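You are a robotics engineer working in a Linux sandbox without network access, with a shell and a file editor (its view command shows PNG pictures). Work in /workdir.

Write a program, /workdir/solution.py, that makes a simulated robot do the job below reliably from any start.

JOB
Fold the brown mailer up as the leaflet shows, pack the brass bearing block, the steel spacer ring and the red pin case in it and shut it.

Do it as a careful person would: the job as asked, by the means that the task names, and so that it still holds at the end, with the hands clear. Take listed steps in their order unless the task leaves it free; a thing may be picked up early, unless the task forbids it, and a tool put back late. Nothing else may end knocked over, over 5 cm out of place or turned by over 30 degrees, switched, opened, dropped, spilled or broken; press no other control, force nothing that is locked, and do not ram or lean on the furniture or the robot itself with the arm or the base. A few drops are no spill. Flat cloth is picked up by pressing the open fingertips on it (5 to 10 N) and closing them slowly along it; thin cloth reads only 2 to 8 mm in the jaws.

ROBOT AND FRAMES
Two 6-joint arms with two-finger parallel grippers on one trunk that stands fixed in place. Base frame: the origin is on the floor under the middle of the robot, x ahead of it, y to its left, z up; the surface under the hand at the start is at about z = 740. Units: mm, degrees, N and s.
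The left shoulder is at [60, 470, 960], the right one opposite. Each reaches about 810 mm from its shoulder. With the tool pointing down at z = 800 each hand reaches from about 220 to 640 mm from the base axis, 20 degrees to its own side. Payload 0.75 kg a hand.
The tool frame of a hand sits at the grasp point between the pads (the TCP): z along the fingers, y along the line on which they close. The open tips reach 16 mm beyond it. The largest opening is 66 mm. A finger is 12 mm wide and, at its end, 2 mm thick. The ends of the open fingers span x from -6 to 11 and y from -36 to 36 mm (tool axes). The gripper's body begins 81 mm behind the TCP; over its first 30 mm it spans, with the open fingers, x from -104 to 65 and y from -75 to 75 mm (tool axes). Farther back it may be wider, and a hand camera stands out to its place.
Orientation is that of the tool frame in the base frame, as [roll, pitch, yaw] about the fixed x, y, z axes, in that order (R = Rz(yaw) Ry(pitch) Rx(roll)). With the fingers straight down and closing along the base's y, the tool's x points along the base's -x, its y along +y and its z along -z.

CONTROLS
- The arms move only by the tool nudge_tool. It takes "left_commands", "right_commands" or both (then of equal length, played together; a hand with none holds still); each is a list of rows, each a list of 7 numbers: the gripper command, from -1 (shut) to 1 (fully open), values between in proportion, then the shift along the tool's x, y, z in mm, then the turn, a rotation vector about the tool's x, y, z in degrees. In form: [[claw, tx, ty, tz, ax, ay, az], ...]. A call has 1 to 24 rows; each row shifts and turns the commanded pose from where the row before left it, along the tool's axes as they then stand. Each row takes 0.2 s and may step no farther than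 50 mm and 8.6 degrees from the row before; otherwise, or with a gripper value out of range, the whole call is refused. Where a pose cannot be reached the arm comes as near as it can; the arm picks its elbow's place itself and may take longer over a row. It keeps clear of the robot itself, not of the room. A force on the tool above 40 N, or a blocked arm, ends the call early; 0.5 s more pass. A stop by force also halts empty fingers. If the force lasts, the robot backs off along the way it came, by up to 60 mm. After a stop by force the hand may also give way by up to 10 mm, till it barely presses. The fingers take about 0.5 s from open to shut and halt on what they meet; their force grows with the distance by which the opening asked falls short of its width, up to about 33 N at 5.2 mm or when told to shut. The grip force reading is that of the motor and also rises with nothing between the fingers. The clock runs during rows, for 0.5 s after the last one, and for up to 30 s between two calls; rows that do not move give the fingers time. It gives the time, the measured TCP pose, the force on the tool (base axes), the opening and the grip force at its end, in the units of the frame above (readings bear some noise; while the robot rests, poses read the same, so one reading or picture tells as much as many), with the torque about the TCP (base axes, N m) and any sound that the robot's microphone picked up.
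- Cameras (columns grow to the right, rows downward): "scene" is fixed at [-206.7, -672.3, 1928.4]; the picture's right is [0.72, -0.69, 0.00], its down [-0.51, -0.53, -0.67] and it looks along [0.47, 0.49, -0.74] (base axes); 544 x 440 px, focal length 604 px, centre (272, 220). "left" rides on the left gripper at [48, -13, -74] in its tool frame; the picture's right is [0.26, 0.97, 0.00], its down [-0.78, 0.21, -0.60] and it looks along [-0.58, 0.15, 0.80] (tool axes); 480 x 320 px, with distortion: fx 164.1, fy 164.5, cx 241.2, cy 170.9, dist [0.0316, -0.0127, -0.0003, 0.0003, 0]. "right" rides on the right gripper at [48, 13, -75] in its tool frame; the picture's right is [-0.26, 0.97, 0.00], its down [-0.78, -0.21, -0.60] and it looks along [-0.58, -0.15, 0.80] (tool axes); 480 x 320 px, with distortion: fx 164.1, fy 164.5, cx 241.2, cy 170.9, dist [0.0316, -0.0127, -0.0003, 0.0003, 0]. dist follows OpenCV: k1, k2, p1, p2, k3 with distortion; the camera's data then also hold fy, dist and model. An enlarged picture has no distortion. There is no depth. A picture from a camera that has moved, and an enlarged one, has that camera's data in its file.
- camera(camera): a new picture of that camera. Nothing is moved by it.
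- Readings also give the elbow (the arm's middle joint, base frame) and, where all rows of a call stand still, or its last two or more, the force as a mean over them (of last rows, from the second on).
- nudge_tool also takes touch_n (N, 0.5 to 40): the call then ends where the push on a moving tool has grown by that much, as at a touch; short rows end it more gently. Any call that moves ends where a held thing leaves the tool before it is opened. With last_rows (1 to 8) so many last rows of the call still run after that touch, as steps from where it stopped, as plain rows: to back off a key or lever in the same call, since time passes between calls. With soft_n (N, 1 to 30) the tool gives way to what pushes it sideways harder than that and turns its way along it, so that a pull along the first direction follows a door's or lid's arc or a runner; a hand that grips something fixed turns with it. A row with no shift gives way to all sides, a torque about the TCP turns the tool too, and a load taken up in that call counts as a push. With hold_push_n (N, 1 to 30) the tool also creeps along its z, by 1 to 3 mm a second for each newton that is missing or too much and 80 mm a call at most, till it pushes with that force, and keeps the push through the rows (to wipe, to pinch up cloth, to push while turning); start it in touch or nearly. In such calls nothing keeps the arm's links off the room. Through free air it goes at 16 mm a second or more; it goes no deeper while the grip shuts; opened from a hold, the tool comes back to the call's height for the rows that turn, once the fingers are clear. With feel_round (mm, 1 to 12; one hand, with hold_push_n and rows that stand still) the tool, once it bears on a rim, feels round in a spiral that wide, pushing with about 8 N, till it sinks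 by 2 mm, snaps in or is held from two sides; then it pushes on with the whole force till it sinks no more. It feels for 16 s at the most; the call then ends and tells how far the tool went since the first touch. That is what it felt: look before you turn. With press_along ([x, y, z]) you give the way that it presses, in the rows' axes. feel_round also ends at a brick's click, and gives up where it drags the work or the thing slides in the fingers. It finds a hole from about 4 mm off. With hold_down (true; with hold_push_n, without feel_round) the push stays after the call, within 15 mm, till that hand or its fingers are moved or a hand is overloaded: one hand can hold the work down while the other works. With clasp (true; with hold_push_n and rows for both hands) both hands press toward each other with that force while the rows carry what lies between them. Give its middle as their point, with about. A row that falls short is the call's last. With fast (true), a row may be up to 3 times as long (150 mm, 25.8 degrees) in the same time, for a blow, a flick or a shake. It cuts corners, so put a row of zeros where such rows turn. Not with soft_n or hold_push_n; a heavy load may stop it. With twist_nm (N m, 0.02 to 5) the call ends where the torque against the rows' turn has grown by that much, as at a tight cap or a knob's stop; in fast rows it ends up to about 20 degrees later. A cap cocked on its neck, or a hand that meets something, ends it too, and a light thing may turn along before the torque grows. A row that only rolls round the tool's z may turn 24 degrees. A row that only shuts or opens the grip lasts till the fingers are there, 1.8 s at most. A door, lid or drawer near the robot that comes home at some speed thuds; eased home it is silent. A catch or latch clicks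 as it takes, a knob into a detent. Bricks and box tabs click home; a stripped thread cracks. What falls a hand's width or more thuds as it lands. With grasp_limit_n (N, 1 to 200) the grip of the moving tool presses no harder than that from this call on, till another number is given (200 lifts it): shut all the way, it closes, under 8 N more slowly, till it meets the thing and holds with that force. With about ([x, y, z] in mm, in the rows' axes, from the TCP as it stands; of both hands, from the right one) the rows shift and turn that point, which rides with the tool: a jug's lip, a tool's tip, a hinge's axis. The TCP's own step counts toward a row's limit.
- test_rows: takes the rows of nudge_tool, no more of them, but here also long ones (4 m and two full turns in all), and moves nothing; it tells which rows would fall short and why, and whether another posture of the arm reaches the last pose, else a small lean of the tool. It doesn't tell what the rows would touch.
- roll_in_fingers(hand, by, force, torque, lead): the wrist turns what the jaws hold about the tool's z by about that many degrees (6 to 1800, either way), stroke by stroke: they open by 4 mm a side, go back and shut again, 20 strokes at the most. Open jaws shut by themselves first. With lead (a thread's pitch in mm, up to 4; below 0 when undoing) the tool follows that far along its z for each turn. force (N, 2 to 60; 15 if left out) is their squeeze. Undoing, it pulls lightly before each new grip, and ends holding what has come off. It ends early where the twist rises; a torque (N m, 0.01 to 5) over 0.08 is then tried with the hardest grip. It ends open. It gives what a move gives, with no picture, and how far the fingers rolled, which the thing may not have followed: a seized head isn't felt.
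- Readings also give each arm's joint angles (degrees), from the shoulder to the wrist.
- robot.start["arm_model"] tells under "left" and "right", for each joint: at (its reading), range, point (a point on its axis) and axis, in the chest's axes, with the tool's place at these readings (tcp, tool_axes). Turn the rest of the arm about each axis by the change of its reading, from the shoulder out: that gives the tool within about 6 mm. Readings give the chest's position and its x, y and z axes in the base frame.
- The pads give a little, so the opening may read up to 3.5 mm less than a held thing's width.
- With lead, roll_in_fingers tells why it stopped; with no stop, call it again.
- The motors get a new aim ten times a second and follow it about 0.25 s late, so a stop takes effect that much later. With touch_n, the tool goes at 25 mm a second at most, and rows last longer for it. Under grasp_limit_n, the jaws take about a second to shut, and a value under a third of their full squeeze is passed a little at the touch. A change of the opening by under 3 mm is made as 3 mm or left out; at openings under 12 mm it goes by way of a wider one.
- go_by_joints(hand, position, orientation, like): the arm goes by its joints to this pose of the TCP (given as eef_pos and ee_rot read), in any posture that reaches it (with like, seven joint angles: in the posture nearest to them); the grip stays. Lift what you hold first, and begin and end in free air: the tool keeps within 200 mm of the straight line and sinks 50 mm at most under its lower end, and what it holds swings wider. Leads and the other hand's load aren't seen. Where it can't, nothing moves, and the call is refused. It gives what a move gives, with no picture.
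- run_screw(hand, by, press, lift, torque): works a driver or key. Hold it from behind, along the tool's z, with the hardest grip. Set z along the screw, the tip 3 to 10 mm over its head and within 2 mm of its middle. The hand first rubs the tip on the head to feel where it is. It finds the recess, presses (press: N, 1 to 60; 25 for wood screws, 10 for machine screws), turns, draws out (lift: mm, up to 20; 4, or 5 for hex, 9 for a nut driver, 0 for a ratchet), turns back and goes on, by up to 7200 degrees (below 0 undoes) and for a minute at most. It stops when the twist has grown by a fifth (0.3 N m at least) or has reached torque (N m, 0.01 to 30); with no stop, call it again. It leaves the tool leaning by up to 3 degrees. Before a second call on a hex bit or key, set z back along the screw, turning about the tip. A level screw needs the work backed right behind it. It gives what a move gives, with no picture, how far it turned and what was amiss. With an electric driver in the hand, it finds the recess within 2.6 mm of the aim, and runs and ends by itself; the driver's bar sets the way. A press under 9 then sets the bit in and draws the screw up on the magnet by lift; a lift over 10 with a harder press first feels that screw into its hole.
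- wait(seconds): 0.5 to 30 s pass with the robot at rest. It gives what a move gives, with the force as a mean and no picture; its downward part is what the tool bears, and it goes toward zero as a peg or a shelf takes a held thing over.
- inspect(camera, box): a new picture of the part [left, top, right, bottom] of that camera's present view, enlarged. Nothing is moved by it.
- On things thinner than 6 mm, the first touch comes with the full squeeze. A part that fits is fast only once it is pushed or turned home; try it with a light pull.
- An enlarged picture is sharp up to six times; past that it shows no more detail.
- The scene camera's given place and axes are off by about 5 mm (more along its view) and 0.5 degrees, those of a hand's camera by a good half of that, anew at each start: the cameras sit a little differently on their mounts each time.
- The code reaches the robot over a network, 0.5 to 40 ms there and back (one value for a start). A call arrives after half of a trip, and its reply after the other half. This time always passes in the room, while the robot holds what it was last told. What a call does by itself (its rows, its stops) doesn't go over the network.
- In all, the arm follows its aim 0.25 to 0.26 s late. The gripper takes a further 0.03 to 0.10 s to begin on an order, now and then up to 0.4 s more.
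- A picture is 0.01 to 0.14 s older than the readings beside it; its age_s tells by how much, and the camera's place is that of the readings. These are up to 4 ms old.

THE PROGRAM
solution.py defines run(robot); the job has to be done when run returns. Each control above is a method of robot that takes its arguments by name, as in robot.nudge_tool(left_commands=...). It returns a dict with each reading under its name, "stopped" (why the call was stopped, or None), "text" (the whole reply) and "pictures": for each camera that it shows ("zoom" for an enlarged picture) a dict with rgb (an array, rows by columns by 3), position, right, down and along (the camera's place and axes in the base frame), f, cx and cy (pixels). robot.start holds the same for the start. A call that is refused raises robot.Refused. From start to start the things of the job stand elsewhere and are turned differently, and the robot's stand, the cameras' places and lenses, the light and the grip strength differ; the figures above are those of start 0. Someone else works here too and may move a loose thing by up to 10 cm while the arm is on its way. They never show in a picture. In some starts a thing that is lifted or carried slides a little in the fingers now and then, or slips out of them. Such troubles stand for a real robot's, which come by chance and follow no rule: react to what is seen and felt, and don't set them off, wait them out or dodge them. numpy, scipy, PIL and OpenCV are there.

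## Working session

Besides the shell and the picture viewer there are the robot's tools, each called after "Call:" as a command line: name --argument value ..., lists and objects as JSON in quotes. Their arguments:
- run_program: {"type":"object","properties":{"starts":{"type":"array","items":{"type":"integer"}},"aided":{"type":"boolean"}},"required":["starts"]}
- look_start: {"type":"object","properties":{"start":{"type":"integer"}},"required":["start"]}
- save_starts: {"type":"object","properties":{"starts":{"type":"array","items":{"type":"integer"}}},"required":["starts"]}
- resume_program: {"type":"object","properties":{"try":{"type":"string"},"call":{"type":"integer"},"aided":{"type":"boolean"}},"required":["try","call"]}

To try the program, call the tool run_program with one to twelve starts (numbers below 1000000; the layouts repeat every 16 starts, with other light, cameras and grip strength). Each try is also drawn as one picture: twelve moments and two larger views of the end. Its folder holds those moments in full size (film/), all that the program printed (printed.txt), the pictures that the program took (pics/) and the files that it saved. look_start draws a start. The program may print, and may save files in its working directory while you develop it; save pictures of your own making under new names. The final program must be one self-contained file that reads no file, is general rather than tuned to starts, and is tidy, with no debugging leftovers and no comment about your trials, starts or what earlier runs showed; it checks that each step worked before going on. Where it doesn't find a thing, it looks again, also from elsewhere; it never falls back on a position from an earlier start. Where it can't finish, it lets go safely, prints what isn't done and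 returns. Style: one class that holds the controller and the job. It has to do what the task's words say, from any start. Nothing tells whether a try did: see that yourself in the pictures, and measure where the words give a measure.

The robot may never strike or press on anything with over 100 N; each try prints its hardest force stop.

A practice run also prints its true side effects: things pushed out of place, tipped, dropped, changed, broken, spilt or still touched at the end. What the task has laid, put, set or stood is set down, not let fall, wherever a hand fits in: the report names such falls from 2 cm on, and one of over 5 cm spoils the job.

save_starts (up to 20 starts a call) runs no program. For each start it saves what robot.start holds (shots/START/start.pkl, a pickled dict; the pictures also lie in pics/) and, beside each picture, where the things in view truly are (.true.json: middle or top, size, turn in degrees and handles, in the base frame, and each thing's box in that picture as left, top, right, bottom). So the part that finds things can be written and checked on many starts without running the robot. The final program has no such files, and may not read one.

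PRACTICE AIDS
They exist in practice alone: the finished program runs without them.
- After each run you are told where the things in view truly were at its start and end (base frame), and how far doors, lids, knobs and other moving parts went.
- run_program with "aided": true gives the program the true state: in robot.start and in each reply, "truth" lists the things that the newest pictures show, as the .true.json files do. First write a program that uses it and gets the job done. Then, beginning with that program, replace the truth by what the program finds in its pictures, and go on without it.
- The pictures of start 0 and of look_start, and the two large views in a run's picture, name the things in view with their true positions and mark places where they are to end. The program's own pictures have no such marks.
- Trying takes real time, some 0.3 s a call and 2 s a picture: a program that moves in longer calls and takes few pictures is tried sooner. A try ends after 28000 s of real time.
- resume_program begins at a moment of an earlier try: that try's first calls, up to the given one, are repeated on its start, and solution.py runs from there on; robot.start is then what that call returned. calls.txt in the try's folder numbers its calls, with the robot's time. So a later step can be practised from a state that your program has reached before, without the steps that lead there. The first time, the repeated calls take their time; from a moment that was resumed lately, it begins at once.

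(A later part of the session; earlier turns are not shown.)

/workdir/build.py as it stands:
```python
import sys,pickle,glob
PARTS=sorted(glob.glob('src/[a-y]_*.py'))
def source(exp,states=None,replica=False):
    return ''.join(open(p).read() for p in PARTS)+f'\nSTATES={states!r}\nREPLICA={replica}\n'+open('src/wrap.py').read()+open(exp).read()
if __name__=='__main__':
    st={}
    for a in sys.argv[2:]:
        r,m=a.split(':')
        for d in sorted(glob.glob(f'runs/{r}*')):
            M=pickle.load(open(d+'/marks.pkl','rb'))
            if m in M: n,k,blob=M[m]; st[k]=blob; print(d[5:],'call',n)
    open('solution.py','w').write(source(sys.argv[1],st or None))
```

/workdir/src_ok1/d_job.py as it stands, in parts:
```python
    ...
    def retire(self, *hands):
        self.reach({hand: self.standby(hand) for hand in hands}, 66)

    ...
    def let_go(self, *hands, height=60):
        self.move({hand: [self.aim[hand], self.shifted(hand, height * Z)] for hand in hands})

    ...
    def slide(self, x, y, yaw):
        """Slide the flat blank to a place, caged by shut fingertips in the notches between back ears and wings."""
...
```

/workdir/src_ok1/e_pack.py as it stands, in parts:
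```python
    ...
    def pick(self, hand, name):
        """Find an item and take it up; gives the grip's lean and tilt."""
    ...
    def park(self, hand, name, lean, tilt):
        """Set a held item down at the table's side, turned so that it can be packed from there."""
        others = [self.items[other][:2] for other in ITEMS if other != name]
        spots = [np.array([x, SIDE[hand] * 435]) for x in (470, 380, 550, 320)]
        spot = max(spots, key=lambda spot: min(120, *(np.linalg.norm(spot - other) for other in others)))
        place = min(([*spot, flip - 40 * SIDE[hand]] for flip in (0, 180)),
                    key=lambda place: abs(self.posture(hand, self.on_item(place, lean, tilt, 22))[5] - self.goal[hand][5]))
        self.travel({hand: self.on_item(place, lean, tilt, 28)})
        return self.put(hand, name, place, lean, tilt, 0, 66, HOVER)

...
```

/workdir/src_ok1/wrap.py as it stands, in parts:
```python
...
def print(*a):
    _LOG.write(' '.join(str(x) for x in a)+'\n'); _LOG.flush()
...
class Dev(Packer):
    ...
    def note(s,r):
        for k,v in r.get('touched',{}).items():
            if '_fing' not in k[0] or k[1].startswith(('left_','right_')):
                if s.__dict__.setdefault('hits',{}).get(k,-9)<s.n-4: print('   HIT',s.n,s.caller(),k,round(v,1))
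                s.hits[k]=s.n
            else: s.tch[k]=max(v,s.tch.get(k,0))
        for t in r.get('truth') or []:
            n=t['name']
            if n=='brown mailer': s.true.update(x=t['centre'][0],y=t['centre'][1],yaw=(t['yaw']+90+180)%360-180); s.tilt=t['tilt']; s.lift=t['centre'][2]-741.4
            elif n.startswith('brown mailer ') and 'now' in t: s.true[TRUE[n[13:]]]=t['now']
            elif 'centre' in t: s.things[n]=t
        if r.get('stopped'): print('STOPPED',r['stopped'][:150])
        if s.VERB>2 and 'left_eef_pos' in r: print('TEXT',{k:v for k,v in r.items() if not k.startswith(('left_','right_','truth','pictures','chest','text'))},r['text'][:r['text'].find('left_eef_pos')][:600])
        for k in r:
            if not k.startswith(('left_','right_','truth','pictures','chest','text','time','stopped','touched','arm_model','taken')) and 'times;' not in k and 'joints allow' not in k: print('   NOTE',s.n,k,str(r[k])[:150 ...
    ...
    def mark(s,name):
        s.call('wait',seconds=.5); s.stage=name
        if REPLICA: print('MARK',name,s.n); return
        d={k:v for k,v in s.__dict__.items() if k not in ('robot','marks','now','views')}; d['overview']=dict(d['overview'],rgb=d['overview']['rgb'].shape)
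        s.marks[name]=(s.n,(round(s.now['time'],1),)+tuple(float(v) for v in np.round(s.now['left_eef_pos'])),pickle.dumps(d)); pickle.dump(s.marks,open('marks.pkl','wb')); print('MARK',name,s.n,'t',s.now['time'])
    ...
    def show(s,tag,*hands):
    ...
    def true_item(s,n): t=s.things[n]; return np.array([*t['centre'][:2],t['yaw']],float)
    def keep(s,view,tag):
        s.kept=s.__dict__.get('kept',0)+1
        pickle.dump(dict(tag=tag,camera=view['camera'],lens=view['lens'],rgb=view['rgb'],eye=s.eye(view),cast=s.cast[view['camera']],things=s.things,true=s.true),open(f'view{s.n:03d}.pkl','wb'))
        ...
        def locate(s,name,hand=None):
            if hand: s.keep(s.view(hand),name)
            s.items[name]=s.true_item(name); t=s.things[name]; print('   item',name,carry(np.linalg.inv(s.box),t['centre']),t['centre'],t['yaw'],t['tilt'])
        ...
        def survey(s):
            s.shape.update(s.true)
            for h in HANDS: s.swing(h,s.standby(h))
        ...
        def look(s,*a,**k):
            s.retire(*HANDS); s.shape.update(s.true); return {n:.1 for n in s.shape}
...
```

```bash
cd /workdir; cat > dev/x5.py <<'E'
def experiment(b):
    b.VERB=1
    v=b.view
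    def view(c,*a):
        r=v(c,*a)
        if c!='scene' and not b.items: b.views.append((r,dict(b.things),b.n))
        return r
    b.view=view
    b.survey(); b.show('all'); print('offs',b.offset,b.tip)
    b.retire(*HANDS)
    for h in HANDS: b.keep(v('scene',(480,SIDE[h]*330,740),250),'search'); b.keep(v(h),'search')
    for n in ITEMS: b.items[n]=b.true_item(n)
    for r,t,n in b.views: pickle.dump(dict(tag='survey',camera=r['camera'],lens=r['lens'],rgb=r['rgb'],eye=b.eye(r),cast=b.cast[r['camera']],things=b.things,true=b.true),open(f'view{n:03d}.pkl','wb'))
    for n in ITEMS:
        h='left' if b.items[n][1]>0 else 'right'
        if abs(b.items[n][1])<395:
            g=b.pick(h,n); print(n,g,b.park(h,n,*g)); b.locate(n,h); b.let_go(h,height=60)
    b.look(); b.slide(285,0,0); b.look(); b.mark('A')
E
sed -i 's/self.on_item(place, lean, tilt, 28)/self.on_item(place, lean, tilt, 32)/' src/e_pack.py
python3 - <<'E'
s=open('/workdir/src/wrap.py').read()
s=s.replace("""            elif 'centre' in t: s.things[n]=t""","""            elif 'centre' in t:
                o=s.things.get(n); s.things[n]=t
                if o and n in ITEMS and np.linalg.norm(np.subtract(o['centre'],t['centre']))>12 and s.VERB: print('   MOVED',s.n,n[:5],o['centre'],t['centre'],t['yaw'],t['tilt'])""")
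open('/workdir/src/wrap.py','w').write(s)
E
python3 build.py dev/x5.py
```

```text
(no output)
```

Call:
run_program --starts '[17,36,54,28,45,31,56,26]' --aided true

```text
start 17: the program ran to its end; ended at 88 s after 76 calls; force stops 0; side effects: none; picture: runs/049_start17/film.png
truly, at the start (base frame, mm): brown mailer middle [312.0, -20.0, 741.0], turned -117.0 degrees; brass bearing block middle [464.0, -342.0, 748.0], turned 156.0 degrees; brown mailer inside top [316.0, -22.0, 743.0], turned -117.0 degrees; steel spacer ring middle [529.0, 169.0, 748.0], turned 120.0 degrees; red pin case middle [362.0, 301.0, 749.0], turned -96.0 degrees; brown mailer right back ear middle [341.0, -187.0, 741.0], turned to 0.0 degrees (shut 90.0, open 0.0); brown mailer right lid wing middle [438.0, -225.0, 741.0], turned to 0.0 degrees (shut 90.0, open 0.0); brown mailer back wall middle [404.0, -68.0, 741.0], turned to -0.0 degrees (shut 90.0, open 0.0); brown mailer right outer wall middle [246.0, -149.0, 741.0], turned to -0.0 degrees (shut 90.0, open 0.0); brown mailer right wall top middle [228.0, -185.0, 741.0], turned to 0.0 degrees (shut 90.0, open 0.0); brown mailer lid middle [494.0, -114.0, 741.0], turned to -0.0 degrees (shut 90.0, open 0.0); brown mailer right inner wall middle [210.0, -220.0, 741.0], turned to 0.0 degrees (shut 90.0, open 0.0); brown mailer tuck flap middle [581.0, -159.0, 741.0], turned to -0.0 degrees (shut 90.0, open 0.0); brown mailer left front ear middle [284.0, 146.0, 741.0], turned to -0.0 degrees (shut 90.0, open 0.0); brown mailer right front ear middle [160.0, -94.0, 741.0], turned to -0.0 degrees (shut 90.0, open 0.0); brown mailer front wall middle [221.0, 27.0, 741.0], turned to 0.0 degrees (shut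 90.0, open 0.0)
truly, at the end (base frame, mm): brown mailer middle [312.0, -20.0, 741.0], turned -117.0 degrees; brass bearing block middle [469.0, -439.0, 748.0], turned 39.0 degrees; brown mailer inside top [316.0, -22.0, 743.0], turned -117.0 degrees; steel spacer ring middle [471.0, 437.0, 748.0], turned 141.0 degrees; red pin case middle [322.0, 436.0, 749.0], turned -40.0 degrees; brown mailer left inner wall middle [415.0, 179.0, 741.0], turned to 0.0 degrees (shut 90.0, open 0.0); brown mailer right back ear middle [341.0, -187.0, 741.0], turned to 0.0 degrees (shut 90.0, open 0.0); brown mailer left front ear middle [284.0, 146.0, 741.0], turned to -0.0 degrees (shut 90.0, open 0.0); brown mailer right lid wing middle [438.0, -225.0, 741.0], turned to 0.0 degrees (shut 90.0, open 0.0); brown mailer left wall top middle [397.0, 144.0, 741.0], turned to 0.0 degrees (shut 90.0, open 0.0); brown mailer right inner wall middle [210.0, -220.0, 741.0], turned to 0.0 degrees (shut 90.0, open 0.0); brown mailer right wall top middle [228.0, -185.0, 741.0], turned to 0.0 degrees (shut 90.0, open 0.0); brown mailer left outer wall middle [379.0, 108.0, 741.0], turned to 0.0 degrees (shut 90.0, open 0.0); brown mailer right outer wall middle [246.0, -149.0, 741.0], turned to -0.0 degrees (shut 90.0, open 0.0); brown mailer left back ear middle [464.0, 53.0, 741.0], turned to 0.0 degrees (shut 90.0, open 0.0); brown mailer back wall middle [404.0, -68.0, 741.0], turned to -0.0 degrees (shut 90.0, open 0.0)
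truly, parts that move: brown mailer right back ear turns from 90 (shut) to 0 (open) degrees: 0 at the start, 0 to 0 on the way, 0 at the end; brown mailer right lid wing turns from 90 (shut) to 0 (open) degrees: 0 at the start, 0 to 0 on the way, 0 at the end; brown mailer back wall turns from 90 (shut) to 0 (open) degrees: -0 at the start, -0 to -0 on the way, -0 at the end; brown mailer right outer wall turns from 90 (shut) to 0 (open) degrees: -0 at the start, -0 to -0 on the way, -0 at the end; brown mailer right wall top turns from 90 (shut) to 0 (open) degrees: 0 at the start, 0 to 0 on the way, 0 at the end; brown mailer lid turns from 90 (shut) to 0 (open) degrees: -0 at the start, -0 to -0 on the way, -0 at the end; brown mailer right inner wall turns from 90 (shut) to 0 (open) degrees: 0 at the start, 0 to 0 on the way, 0 at the end; brown mailer tuck flap turns from 90 (shut) to 0 (open) degrees: -0 at the start, -0 to -0 on the way, -0 at the end

start 36: the program ran to its end; ended at 88 s after 82 calls; force stops 0; side effects: none; picture: runs/049_start36/film.png
truly, at the start (base frame, mm): brown mailer middle [270.0, 2.0, 741.0], turned -77.0 degrees; brass bearing block middle [349.0, -355.0, 748.0], turned 102.0 degrees; brown mailer inside top [274.0, 3.0, 743.0], turned -77.0 degrees; steel spacer ring middle [420.0, 278.0, 748.0], turned -100.0 degrees; red pin case middle [428.0, 399.0, 749.0], turned 162.0 degrees; brown mailer right outer wall middle [303.0, -139.0, 741.0], turned to -0.0 degrees (shut 90.0, open 0.0); brown mailer right back ear middle [400.0, -106.0, 741.0], turned to 0.0 degrees (shut 90.0, open 0.0); brown mailer right wall top middle [313.0, -178.0, 741.0], turned to 0.0 degrees (shut 90.0, open 0.0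); brown mailer right inner wall middle [322.0, -216.0, 741.0], turned to 0.0 degrees (shut 90.0, open 0.0); brown mailer left back ear middle [337.0, 157.0, 741.0], turned to 0.0 degrees (shut 90.0, open 0.0); brown mailer right front ear middle [202.0, -153.0, 741.0], turned to -0.0 degrees (shut 90.0, open 0.0); brown mailer left outer wall middle [236.0, 143.0, 741.0], turned to 0.0 degrees (shut 90.0, open 0.0); brown mailer back wall middle [370.0, 26.0, 741.0], turned to -0.0 degrees (shut 90.0, open 0.0); brown mailer left wall top middle [227.0, 182.0, 741.0], turned to 0.0 degrees (shut 90.0, open 0.0); brown mailer left inner wall middle [218.0, 220.0, 741.0], turned to 0.0 degrees (shut 90.0, open 0.0); brown mailer right lid wing middle [498.0, -72.0, 741.0], turned to 0.0 degrees (shut 90.0, open 0.0)
truly, at the end (base frame, mm): brown mailer middle [284.0, -8.0, 742.0], turned -87.0 degrees; brass bearing block middle [471.0, -433.0, 748.0], turned 40.0 degrees; brown mailer inside top [288.0, -7.0, 743.0], turned -87.0 degrees; steel spacer ring middle [552.0, 438.0, 748.0], turned -79.0 degrees; red pin case middle [428.0, 399.0, 749.0], turned 162.0 degrees; brown mailer right inner wall middle [297.0, -231.0, 742.0], turned to 0.0 degrees (shut 90.0, open 0.0); brown mailer left inner wall middle [272.0, 216.0, 742.0], turned to 0.0 degrees (shut 90.0, open 0.0); brown mailer right wall top middle [295.0, -192.0, 742.0], turned to 0.0 degrees (shut 90.0, open 0.0); brown mailer left wall top middle [274.0, 177.0, 742.0], turned to 0.0 degrees (shut 90.0, open 0.0); brown mailer right outer wall middle [292.0, -152.0, 742.0], turned to -0.0 degrees (shut 90.0, open 0.0); brown mailer right back ear middle [393.0, -137.0, 742.0], turned to 0.0 degrees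 (shut 90.0, open 0.0); brown mailer left outer wall middle [276.0, 137.0, 742.0], turned to 0.0 degrees (shut 90.0, open 0.0); brown mailer left back ear middle [378.0, 133.0, 742.0], turned to 0.1 degrees (shut 90.0, open 0.0); brown mailer right front ear middle [190.0, -148.0, 742.0], turned to 0.0 degrees (shut 90.0, open 0.0); brown mailer left lid wing middle [482.0, 128.0, 742.0], turned to -0.0 degrees (shut 90.0, open 0.0); brown mailer left front ear middle [175.0, 122.0, 742.0], turned to 0.0 degrees (shut 90.0, open 0.0)
truly, parts that move: brown mailer right outer wall turns from 90 (shut) to 0 (open) degrees: -0 at the start, -0 to -0 on the way, -0 at the end; brown mailer right back ear turns from 90 (shut) to 0 (open) degrees: 0 at the start, 0 to 0 on the way, 0 at the end; brown mailer right wall top turns from 90 (shut) to 0 (open) degrees: 0 at the start, 0 to 0 on the way, 0 at the end; brown mailer right inner wall turns from 90 (shut) to 0 (open) degrees: 0 at the start, 0 to 0 on the way, 0 at the end; brown mailer left back ear turns from 90 (shut) to 0 (open) degrees: 0 at the start, 0 to 0.1 on the way, 0.1 at the end; brown mailer right front ear turns from 90 (shut) to 0 (open) degrees: -0 at the start, -0 to -0 on the way, 0 at the end; brown mailer left outer wall turns from 90 (shut) to 0 (open) degrees: 0 at the start, 0 to 0 on the way, 0 at the end; brown mailer back wall turns from 90 (shut) to 0 (open) degrees: -0 at the start, -0 to -0 on the way, -0 at the end

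start 54: the program ran to its end; ended at 125 s after 114 calls; force stops 0; side effects: none; picture: runs/049_start54/film.png
truly, at the start (base frame, mm): brown mailer middle [290.0, 65.0, 741.0], turned -74.0 degrees; brass bearing block middle [598.0, -228.0, 748.0], turned -108.0 degrees; brown mailer inside top [294.0, 66.0, 743.0], turned -74.0 degrees; steel spacer ring middle [516.0, 303.0, 748.0], turned 52.0 degrees; red pin case middle [330.0, 385.0, 749.0], turned -169.0 degrees; brown mailer right outer wall middle [331.0, -75.0, 741.0], turned to -0.0 degrees (shut 90.0, open 0.0); brown mailer right wall top middle [342.0, -113.0, 741.0], turned to 0.0 degrees (shut 90.0, open 0.0); brown mailer right back ear middle [426.0, -37.0, 741.0], turned to 0.0 degrees (shut 90.0, open 0.0); brown mailer right inner wall middle [353.0, -151.0, 741.0], turned to 0.0 degrees (shut 90.0, open 0.0); brown mailer right front ear middle [231.0, -94.0, 741.0], turned to -0.0 degrees (shut 90.0, open 0.0); brown mailer back wall middle [389.0, 94.0, 741.0], turned to -0.0 degrees (shut 90.0, open 0.0); brown mailer left back ear middle [350.0, 223.0, 741.0], turned to 0.0 degrees (shut 90.0, open 0.0); brown mailer left lid wing middle [452.0, 242.0, 741.0], turned to 0.0 degrees (shut 90.0, open 0.0); brown mailer front wall middle [192.0, 36.0, 741.0], turned to 0.0 degrees (shut 90.0, open 0.0); brown mailer right lid wing middle [522.0, 3.0, 741.0], turned to 0.0 degrees (shut 90.0, open 0.0); brown mailer left outer wall middle [250.0, 204.0, 741.0], turned to 0.0 degrees (shut 90.0, open 0.0)
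truly, at the end (base frame, mm): brown mailer middle [278.0, 43.0, 742.0], turned -85.0 degrees; brass bearing block middle [470.0, -430.0, 748.0], turned -140.0 degrees; brown mailer inside top [282.0, 43.0, 743.0], turned -85.0 degrees; steel spacer ring middle [469.0, 437.0, 748.0], turned 60.0 degrees; red pin case middle [318.0, 437.0, 749.0], turned 140.0 degrees; brown mailer left inner wall middle [257.0, 266.0, 742.0], turned to -0.0 degrees (shut 90.0, open 0.0); brown mailer right inner wall middle [299.0, -181.0, 742.0], turned to 0.0 degrees (shut 90.0, open 0.0); brown mailer left wall top middle [261.0, 227.0, 741.0], turned to 0.0 degrees (shut 90.0, open 0.0); brown mailer left back ear middle [367.0, 187.0, 742.0], turned to 0.1 degrees (shut 90.0, open 0.0); brown mailer left outer wall middle [265.0, 187.0, 741.0], turned to -0.0 degrees (shut 90.0, open 0.0); brown mailer right wall top middle [296.0, -141.0, 741.0], turned to 0.0 degrees (shut 90.0, open 0.0); brown mailer right outer wall middle [292.0, -102.0, 741.0], turned to -0.0 degrees (shut 90.0, open 0.0); brown mailer left lid wing middle [471.0, 186.0, 742.0], turned to 0.0 degrees (shut 90.0, open 0.0); brown mailer right back ear middle [392.0, -82.0, 742.0], turned to 0.0 degrees (shut 90.0, open 0.0); brown mailer left front ear middle [164.0, 167.0, 742.0], turned to 0.0 degrees (shut 90.0, open 0.0); brown mailer right front ear middle [190.0, -102.0, 742.0], turned to 0.0 degrees (shut 90.0, open 0.0)
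truly, parts that move: brown mailer right outer wall turns from 90 (shut) to 0 (open) degrees: -0 at the start, -0 to -0 on the way, -0 at the end; brown mailer right wall top turns from 90 (shut) to 0 (open) degrees: 0 at the start, 0 to 0 on the way, 0 at the end; brown mailer right back ear turns from 90 (shut) to 0 (open) degrees: 0 at the start, 0 to 0 on the way, 0 at the end; brown mailer right inner wall turns from 90 (shut) to 0 (open) degrees: 0 at the start, 0 to 0 on the way, 0 at the end; brown mailer right front ear turns from 90 (shut) to 0 (open) degrees: -0 at the start, -0 to -0 on the way, 0 at the end; brown mailer back wall turns from 90 (shut) to 0 (open) degrees: -0 at the start, -0 to -0 on the way, -0 at the end; brown mailer left back ear turns from 90 (shut) to 0 (open) degrees: 0 at the start, 0 to 0.1 on the way, 0.1 at the end; brown mailer left lid wing turns from 90 (shut) to 0 (open) degrees: 0 at the start, -0.1 to 0 on the way, 0 at the end

start 28: the program ran to its end; ended at 142 s after 115 calls; force stops 0; side effects: none; picture: runs/049_start28/film.png
truly, at the start (base frame, mm): brown mailer middle [288.0, 14.0, 741.0], turned -64.0 degrees; brass bearing block middle [637.0, -364.0, 748.0], turned 38.0 degrees; brown mailer inside top [292.0, 16.0, 743.0], turned -64.0 degrees; steel spacer ring middle [700.0, 220.0, 748.0], turned 75.0 degrees; red pin case middle [548.0, 296.0, 749.0], turned 180.0 degrees; brown mailer right outer wall middle [351.0, -116.0, 741.0], turned to -0.0 degrees (shut 90.0, open 0.0); brown mailer right wall top middle [368.0, -152.0, 741.0], turned to 0.0 degrees (shut 90.0, open 0.0); brown mailer right front ear middle [255.0, -151.0, 741.0], turned to -0.0 degrees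 (shut 90.0, open 0.0); brown mailer right inner wall middle [385.0, -188.0, 741.0], turned to 0.0 degrees (shut 90.0, open 0.0); brown mailer right back ear middle [439.0, -63.0, 741.0], turned to 0.0 degrees (shut 90.0, open 0.0); brown mailer front wall middle [196.0, -30.0, 741.0], turned to 0.0 degrees (shut 90.0, open 0.0); brown mailer back wall middle [381.0, 59.0, 741.0], turned to -0.0 degrees (shut 90.0, open 0.0); brown mailer right lid wing middle [527.0, -9.0, 741.0], turned to 0.0 degrees (shut 90.0, open 0.0); brown mailer lid middle [473.0, 103.0, 741.0], turned to -0.0 degrees (shut 90.0, open 0.0); brown mailer left outer wall middle [225.0, 145.0, 741.0], turned to 0.0 degrees (shut 90.0, open 0.0); brown mailer left back ear middle [321.0, 180.0, 741.0], turned to 0.0 degrees (shut 90.0, open 0.0)
truly, at the end (base frame, mm): brown mailer middle [283.0, -10.0, 742.0], turned -87.0 degrees; brass bearing block middle [468.0, -436.0, 748.0], turned 40.0 degrees; brown mailer inside top [287.0, -10.0, 743.0], turned -87.0 degrees; steel spacer ring middle [473.0, 434.0, 748.0], turned -160.0 degrees; red pin case middle [322.0, 432.0, 749.0], turned -40.0 degrees; brown mailer right inner wall middle [294.0, -234.0, 742.0], turned to 0.0 degrees (shut 90.0, open 0.0); brown mailer left inner wall middle [271.0, 214.0, 742.0], turned to -0.0 degrees (shut 90.0, open 0.0); brown mailer right wall top middle [292.0, -195.0, 742.0], turned to 0.0 degrees (shut 90.0, open 0.0); brown mailer left wall top middle [273.0, 174.0, 742.0], turned to -0.0 degrees (shut 90.0, open 0.0); brown mailer right outer wall middle [290.0, -155.0, 742.0], turned to 0.0 degrees (shut 90.0, open 0.0); brown mailer right back ear middle [391.0, -140.0, 742.0], turned to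 0.0 degrees (shut 90.0, open 0.0); brown mailer left outer wall middle [275.0, 135.0, 742.0], turned to 0.0 degrees (shut 90.0, open 0.0); brown mailer left back ear middle [377.0, 130.0, 742.0], turned to 0.1 degrees (shut 90.0, open 0.0); brown mailer right front ear middle [188.0, -150.0, 742.0], turned to 0.0 degrees (shut 90.0, open 0.0); brown mailer left lid wing middle [481.0, 125.0, 742.0], turned to -0.0 degrees (shut 90.0, open 0.0); brown mailer left front ear middle [174.0, 119.0, 742.0], turned to 0.0 degrees (shut 90.0, open 0.0)
truly, parts that move: brown mailer right outer wall turns from 90 (shut) to 0 (open) degrees: -0 at the start, -0 to -0 on the way, 0 at the end; brown mailer right wall top turns from 90 (shut) to 0 (open) degrees: 0 at the start, 0 to 0 on the way, 0 at the end; brown mailer right front ear turns from 90 (shut) to 0 (open) degrees: -0 at the start, -0 to -0 on the way, 0 at the end; brown mailer right inner wall turns from 90 (shut) to 0 (open) degrees: 0 at the start, 0 to 0 on the way, 0 at the end; brown mailer right back ear turns from 90 (shut) to 0 (open) degrees: 0 at the start, 0 to 0 on the way, 0 at the end; brown mailer front wall turns from 90 (shut) to 0 (open) degrees: 0 at the start, 0 to 0 on the way, 0 at the end; brown mailer back wall turns from 90 (shut) to 0 (open) degrees: -0 at the start, -0 to -0 on the way, -0 at the end; brown mailer right lid wing turns from 90 (shut) to 0 (open) degrees: 0 at the start, -0.1 to 0 on the way, 0 at the end

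start 45: the program ran to its end; ended at 108 s after 103 calls; force stops 0; side effects: none; picture: runs/049_start45/film.png
truly, at the start (base frame, mm): brown mailer middle [296.0, 87.0, 741.0], turned -106.0 degrees; brass bearing block middle [647.0, -284.0, 748.0], turned 22.0 degrees; brown mailer inside top [300.0, 86.0, 743.0], turned -106.0 degrees; steel spacer ring middle [267.0, 323.0, 748.0], turned -50.0 degrees; red pin case middle [517.0, 284.0, 749.0], turned 82.0 degrees; brown mailer right outer wall middle [257.0, -52.0, 741.0], turned to -0.0 degrees (shut 90.0, open 0.0); brown mailer right wall top middle [247.0, -91.0, 741.0], turned to 0.0 degrees (shut 90.0, open 0.0); brown mailer left inner wall middle [357.0, 303.0, 741.0], turned to 0.0 degrees (shut 90.0, open 0.0); brown mailer right back ear middle [358.0, -70.0, 741.0], turned to 0.0 degrees (shut 90.0, open 0.0); brown mailer left wall top middle [346.0, 266.0, 741.0], turned to 0.0 degrees (shut 90.0, open 0.0); brown mailer right inner wall middle [236.0, -128.0, 741.0], turned to 0.0 degrees (shut 90.0, open 0.0); brown mailer right front ear middle [162.0, -15.0, 741.0], turned to -0.0 degrees (shut 90.0, open 0.0); brown mailer left back ear middle [431.0, 190.0, 741.0], turned to 0.0 degrees (shut 90.0, open 0.0); brown mailer back wall middle [396.0, 60.0, 741.0], turned to -0.0 degrees (shut 90.0, open 0.0); brown mailer left outer wall middle [335.0, 227.0, 741.0], turned to 0.0 degrees (shut 90.0, open 0.0); brown mailer front wall middle [197.0, 115.0, 741.0], turned to 0.0 degrees (shut 90.0, open 0.0)
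truly, at the end (base frame, mm): brown mailer middle [285.0, 65.0, 741.0], turned -103.0 degrees; brass bearing block middle [468.0, -435.0, 748.0], turned 40.0 degrees; brown mailer inside top [289.0, 64.0, 743.0], turned -103.0 degrees; steel spacer ring middle [467.0, 438.0, 748.0], turned 0.0 degrees; red pin case middle [317.0, 436.0, 749.0], turned 141.0 degrees; brown mailer left inner wall middle [337.0, 284.0, 742.0], turned to 0.0 degrees (shut 90.0, open 0.0); brown mailer left wall top middle [328.0, 245.0, 741.0], turned to 0.0 degrees (shut 90.0, open 0.0); brown mailer left outer wall middle [319.0, 207.0, 741.0], turned to -0.0 degrees (shut 90.0, open 0.0); brown mailer left front ear middle [217.0, 220.0, 742.0], turned to 0.0 degrees (shut 90.0, open 0.0); brown mailer left back ear middle [415.0, 174.0, 742.0], turned to 0.0 degrees (shut 90.0, open 0.0); brown mailer right inner wall middle [234.0, -153.0, 741.0], turned to -0.0 degrees (shut 90.0, open 0.0); brown mailer right wall top middle [243.0, -115.0, 741.0], turned to 0.0 degrees (shut 90.0, open 0.0); brown mailer right back ear middle [354.0, -89.0, 742.0], turned to 0.0 degrees (shut 90.0, open 0.0); brown mailer right lid wing middle [457.0, -103.0, 742.0], turned to -0.0 degrees (shut 90.0, open 0.0); brown mailer right outer wall middle [252.0, -76.0, 741.0], turned to -0.0 degrees (shut 90.0, open 0.0); brown mailer left lid wing middle [514.0, 140.0, 742.0], turned to 0.1 degrees (shut 90.0, open 0.0)
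truly, parts that move: brown mailer right outer wall turns from 90 (shut) to 0 (open) degrees: -0 at the start, -0 to -0 on the way, -0 at the end; brown mailer right wall top turns from 90 (shut) to 0 (open) degrees: 0 at the start, 0 to 0 on the way, 0 at the end; brown mailer left inner wall turns from 90 (shut) to 0 (open) degrees: 0 at the start, 0 to 0 on the way, 0 at the end; brown mailer right back ear turns from 90 (shut) to 0 (open) degrees: 0 at the start, 0 to 0 on the way, 0 at the end; brown mailer left wall top turns from 90 (shut) to 0 (open) degrees: 0 at the start, 0 to 0 on the way, 0 at the end; brown mailer right inner wall turns from 90 (shut) to 0 (open) degrees: 0 at the start, 0 to 0 on the way, -0 at the end; brown mailer right front ear turns from 90 (shut) to 0 (open) degrees: -0 at the start, -0 to -0 on the way, -0 at the end; brown mailer left back ear turns from 90 (shut) to 0 (open) degrees: 0 at the start, 0 to 0 on the way, 0 at the end

start 31: the program ran to its end; ended at 117 s after 101 calls; force stops 0; side effects: none; picture: runs/049_start31/film.png
truly, at the start (base frame, mm): brown mailer middle [274.0, 1.0, 741.0], turned -114.0 degrees; brass bearing block middle [569.0, -214.0, 748.0], turned -145.0 degrees; brown mailer inside top [278.0, -1.0, 743.0], turned -114.0 degrees; steel spacer ring middle [520.0, 371.0, 748.0], turned -120.0 degrees; red pin case middle [541.0, 213.0, 749.0], turned -148.0 degrees; brown mailer back wall middle [369.0, -41.0, 741.0], turned to -0.0 degrees (shut 90.0, open 0.0); brown mailer right back ear middle [312.0, -164.0, 741.0], turned to 0.0 degrees (shut 90.0, open 0.0); brown mailer lid middle [461.0, -83.0, 741.0], turned to -0.0 degrees (shut 90.0, open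 0.0); brown mailer right lid wing middle [411.0, -197.0, 741.0], turned to 0.0 degrees (shut 90.0, open 0.0); brown mailer right outer wall middle [215.0, -131.0, 741.0], turned to -0.0 degrees (shut 90.0, open 0.0); brown mailer left back ear middle [423.0, 82.0, 741.0], turned to 0.0 degrees (shut 90.0, open 0.0); brown mailer right wall top middle [199.0, -168.0, 741.0], turned to 0.0 degrees (shut 90.0, open 0.0); brown mailer left lid wing middle [513.0, 31.0, 741.0], turned to 0.0 degrees (shut 90.0, open 0.0); brown mailer left outer wall middle [334.0, 133.0, 741.0], turned to 0.0 degrees (shut 90.0, open 0.0); brown mailer front wall middle [181.0, 43.0, 741.0], turned to 0.0 degrees (shut 90.0, open 0.0); brown mailer tuck flap middle [550.0, -123.0, 741.0], turned to -0.0 degrees (shut 90.0, open 0.0)
truly, at the end (base frame, mm): brown mailer middle [292.0, -16.0, 742.0], turned -91.0 degrees; brass bearing block middle [471.0, -437.0, 748.0], turned -139.0 degrees; brown mailer inside top [296.0, -17.0, 743.0], turned -91.0 degrees; steel spacer ring middle [468.0, 436.0, 748.0], turned -100.0 degrees; red pin case middle [326.0, 433.0, 749.0], turned -40.0 degrees; brown mailer right inner wall middle [288.0, -241.0, 742.0], turned to -0.0 degrees (shut 90.0, open 0.0); brown mailer left inner wall middle [296.0, 208.0, 742.0], turned to 0.0 degrees (shut 90.0, open 0.0); brown mailer right wall top middle [289.0, -201.0, 742.0], turned to -0.0 degrees (shut 90.0, open 0.0); brown mailer left wall top middle [296.0, 168.0, 742.0], turned to 0.0 degrees (shut 90.0, open 0.0); brown mailer right outer wall middle [290.0, -161.0, 742.0], turned to 0.0 degrees (shut 90.0, open 0.0); brown mailer right back ear middle [391.0, -153.0, 742.0], turned to 0.0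 degrees (shut 90.0, open 0.0); brown mailer left outer wall middle [295.0, 129.0, 742.0], turned to 0.0 degrees (shut 90.0, open 0.0); brown mailer left back ear middle [397.0, 117.0, 742.0], turned to 0.0 degrees (shut 90.0, open 0.0); brown mailer right front ear middle [188.0, -150.0, 742.0], turned to 0.0 degrees (shut 90.0, open 0.0); brown mailer right lid wing middle [495.0, -145.0, 742.0], turned to 0.1 degrees (shut 90.0, open 0.0); brown mailer left front ear middle [193.0, 120.0, 742.0], turned to 0.0 degrees (shut 90.0, open 0.0)
truly, parts that move: brown mailer back wall turns from 90 (shut) to 0 (open) degrees: -0 at the start, -0 to -0 on the way, -0 at the end; brown mailer right back ear turns from 90 (shut) to 0 (open) degrees: 0 at the start, 0 to 0 on the way, 0 at the end; brown mailer lid turns from 90 (shut) to 0 (open) degrees: -0 at the start, -0 to 0.1 on the way, 0.1 at the end; brown mailer right lid wing turns from 90 (shut) to 0 (open) degrees: 0 at the start, 0 to 0.1 on the way, 0.1 at the end; brown mailer right outer wall turns from 90 (shut) to 0 (open) degrees: -0 at the start, -0 to -0 on the way, 0 at the end; brown mailer left back ear turns from 90 (shut) to 0 (open) degrees: 0 at the start, 0 to 0 on the way, 0 at the end; brown mailer right wall top turns from 90 (shut) to 0 (open) degrees: 0 at the start, 0 to 0 on the way, -0 at the end; brown mailer left lid wing turns from 90 (shut) to 0 (open) degrees: 0 at the start, 0 to 0 on the way, -0 at the end

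start 56: the program ran to its end; ended at 66 s after 61 calls; force stops 0; side effects: none; picture: runs/049_start56/film.png
truly, at the start (base frame, mm): brown mailer middle [288.0, 120.0, 741.0], turned -124.0 degrees; brass bearing block middle [440.0, -244.0, 748.0], turned -80.0 degrees; brown mailer inside top [292.0, 117.0, 743.0], turned -124.0 degrees; steel spacer ring middle [519.0, 308.0, 748.0], turned -100.0 degrees; red pin case middle [529.0, 464.0, 749.0], turned -14.0 degrees; brown mailer right back ear middle [296.0, -49.0, 741.0], turned to 0.0 degrees (shut 90.0, open 0.0); brown mailer right outer wall middle [207.0, 0.0, 741.0], turned to -0.0 degrees (shut 90.0, open 0.0); brown mailer back wall middle [374.0, 62.0, 741.0], turned to -0.0 degrees (shut 90.0, open 0.0); brown mailer right wall top middle [184.0, -33.0, 741.0], turned to 0.0 degrees (shut 90.0, open 0.0); brown mailer right inner wall middle [162.0, -66.0, 741.0], turned to 0.0 degrees (shut 90.0, open 0.0); brown mailer right lid wing middle [388.0, -99.0, 741.0], turned to 0.0 degrees (shut 90.0, open 0.0); brown mailer lid middle [457.0, 5.0, 741.0], turned to -0.0 degrees (shut 90.0, open 0.0); brown mailer front wall middle [203.0, 177.0, 741.0], turned to 0.0 degrees (shut 90.0, open 0.0); brown mailer left inner wall middle [414.0, 305.0, 741.0], turned to 0.0 degrees (shut 90.0, open 0.0); brown mailer left wall top middle [392.0, 272.0, 741.0], turned to 0.0 degrees (shut 90.0, open 0.0); brown mailer left front ear middle [280.0, 288.0, 741.0], turned to -0.0 degrees (shut 90.0, open 0.0)
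truly, at the end (base frame, mm): brown mailer middle [288.0, 120.0, 741.0], turned -124.0 degrees; brass bearing block middle [466.0, -436.0, 748.0], turned -140.0 degrees; brown mailer inside top [292.0, 117.0, 743.0], turned -124.0 degrees; steel spacer ring middle [383.0, 431.0, 748.0], turned -81.0 degrees; red pin case middle [529.0, 464.0, 749.0], turned -14.0 degrees; brown mailer left inner wall middle [414.0, 305.0, 741.0], turned to 0.0 degrees (shut 90.0, open 0.0); brown mailer left front ear middle [280.0, 288.0, 741.0], turned to -0.0 degrees (shut 90.0, open 0.0); brown mailer right lid wing middle [388.0, -99.0, 741.0], turned to 0.0 degrees (shut 90.0, open 0.0); brown mailer left wall top middle [392.0, 272.0, 741.0], turned to 0.0 degrees (shut 90.0, open 0.0); brown mailer left outer wall middle [370.0, 240.0, 741.0], turned to 0.0 degrees (shut 90.0, open 0.0); brown mailer right back ear middle [296.0, -49.0, 741.0], turned to 0.0 degrees (shut 90.0, open 0.0); brown mailer tuck flap middle [538.0, -50.0, 741.0], turned to -0.0 degrees (shut 90.0, open 0.0); brown mailer left back ear middle [448.0, 174.0, 741.0], turned to 0.0 degrees (shut 90.0, open 0.0); brown mailer front wall middle [203.0, 177.0, 741.0], turned to 0.0 degrees (shut 90.0, open 0.0); brown mailer lid middle [457.0, 5.0, 741.0], turned to -0.0 degrees (shut 90.0, open 0.0); brown mailer right inner wall middle [162.0, -66.0, 741.0], turned to 0.0 degrees (shut 90.0, open 0.0)
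truly, parts that move: brown mailer right back ear turns from 90 (shut) to 0 (open) degrees: 0 at the start, 0 to 0 on the way, 0 at the end; brown mailer right outer wall turns from 90 (shut) to 0 (open) degrees: -0 at the start, -0 to -0 on the way, -0 at the end; brown mailer back wall turns from 90 (shut) to 0 (open) degrees: -0 at the start, -0 to -0 on the way, -0 at the end; brown mailer right wall top turns from 90 (shut) to 0 (open) degrees: 0 at the start, 0 to 0 on the way, 0 at the end; brown mailer right inner wall turns from 90 (shut) to 0 (open) degrees: 0 at the start, 0 to 0 on the way, 0 at the end; brown mailer right lid wing turns from 90 (shut) to 0 (open) degrees: 0 at the start, 0 to 0 on the way, 0 at the end; brown mailer lid turns from 90 (shut) to 0 (open) degrees: -0 at the start, -0 to -0 on the way, -0 at the end; brown mailer front wall turns from 90 (shut) to 0 (open) degrees: 0 at the start, 0 to 0 on the way, 0 at the end

start 26: the program ran to its end; ended at 87 s after 82 calls; force stops 0; side effects: none; picture: runs/049_start26/film.png
truly, at the start (base frame, mm): brown mailer middle [310.0, 34.0, 741.0], turned -126.0 degrees; brass bearing block middle [580.0, -323.0, 748.0], turned 9.0 degrees; brown mailer inside top [313.0, 32.0, 743.0], turned -126.0 degrees; steel spacer ring middle [387.0, 333.0, 748.0], turned 88.0 degrees; red pin case middle [594.0, 329.0, 749.0], turned -83.0 degrees; brown mailer right back ear middle [314.0, -135.0, 741.0], turned to 0.0 degrees (shut 90.0, open 0.0); brown mailer back wall middle [393.0, -26.0, 741.0], turned to -0.0 degrees (shut 90.0, open 0.0); brown mailer right lid wing middle [404.0, -187.0, 741.0], turned to 0.0 degrees (shut 90.0, open 0.0); brown mailer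 right outer wall middle [225.0, -84.0, 741.0], turned to -0.0 degrees (shut 90.0, open 0.0); brown mailer left front ear middle [306.0, 203.0, 741.0], turned to -0.0 degrees (shut 90.0, open 0.0); brown mailer lid middle [476.0, -85.0, 741.0], turned to -0.0 degrees (shut 90.0, open 0.0); brown mailer left wall top middle [417.0, 184.0, 741.0], turned to 0.0 degrees (shut 90.0, open 0.0); brown mailer left outer wall middle [394.0, 152.0, 741.0], turned to 0.0 degrees (shut 90.0, open 0.0); brown mailer right wall top middle [202.0, -116.0, 741.0], turned to 0.0 degrees (shut 90.0, open 0.0); brown mailer left inner wall middle [440.0, 216.0, 741.0], turned to 0.0 degrees (shut 90.0, open 0.0); brown mailer right inner wall middle [179.0, -148.0, 741.0], turned to 0.0 degrees (shut 90.0, open 0.0)
truly, at the end (base frame, mm): brown mailer middle [310.0, 34.0, 741.0], turned -126.0 degrees; brass bearing block middle [473.0, -436.0, 748.0], turned 41.0 degrees; brown mailer inside top [313.0, 32.0, 743.0], turned -126.0 degrees; steel spacer ring middle [474.0, 438.0, 748.0], turned 100.0 degrees; red pin case middle [323.0, 436.0, 749.0], turned -40.0 degrees; brown mailer right lid wing middle [404.0, -187.0, 741.0], turned to 0.0 degrees (shut 90.0, open 0.0); brown mailer left front ear middle [306.0, 203.0, 741.0], turned to -0.0 degrees (shut 90.0, open 0.0); brown mailer right back ear middle [314.0, -135.0, 741.0], turned to 0.0 degrees (shut 90.0, open 0.0); brown mailer left inner wall middle [440.0, 216.0, 741.0], turned to 0.0 degrees (shut 90.0, open 0.0); brown mailer left wall top middle [417.0, 184.0, 741.0], turned to 0.0 degrees (shut 90.0, open 0.0); brown mailer left outer wall middle [394.0, 152.0, 741.0], turned to 0.0 degrees (shut 90.0, open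 0.0); brown mailer right inner wall middle [179.0, -148.0, 741.0], turned to 0.0 degrees (shut 90.0, open 0.0); brown mailer right wall top middle [202.0, -116.0, 741.0], turned to 0.0 degrees (shut 90.0, open 0.0); brown mailer right outer wall middle [225.0, -84.0, 741.0], turned to -0.0 degrees (shut 90.0, open 0.0); brown mailer lid middle [476.0, -85.0, 741.0], turned to -0.0 degrees (shut 90.0, open 0.0); brown mailer back wall middle [393.0, -26.0, 741.0], turned to -0.0 degrees (shut 90.0, open 0.0)
truly, parts that move: brown mailer right back ear turns from 90 (shut) to 0 (open) degrees: 0 at the start, 0 to 0 on the way, 0 at the end; brown mailer back wall turns from 90 (shut) to 0 (open) degrees: -0 at the start, -0 to -0 on the way, -0 at the end; brown mailer right lid wing turns from 90 (shut) to 0 (open) degrees: 0 at the start, 0 to 0 on the way, 0 at the end; brown mailer right outer wall turns from 90 (shut) to 0 (open) degrees: -0 at the start, -0 to -0 on the way, -0 at the end; brown mailer left front ear turns from 90 (shut) to 0 (open) degrees: -0 at the start, -0 to -0 on the way, -0 at the end; brown mailer lid turns from 90 (shut) to 0 (open) degrees: -0 at the start, -0 to -0 on the way, -0 at the end; brown mailer left wall top turns from 90 (shut) to 0 (open) degrees: 0 at the start, 0 to 0 on the way, 0 at the end; brown mailer left outer wall turns from 90 (shut) to 0 (open) degrees: 0 at the start, 0 to 0 on the way, 0 at the end
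```

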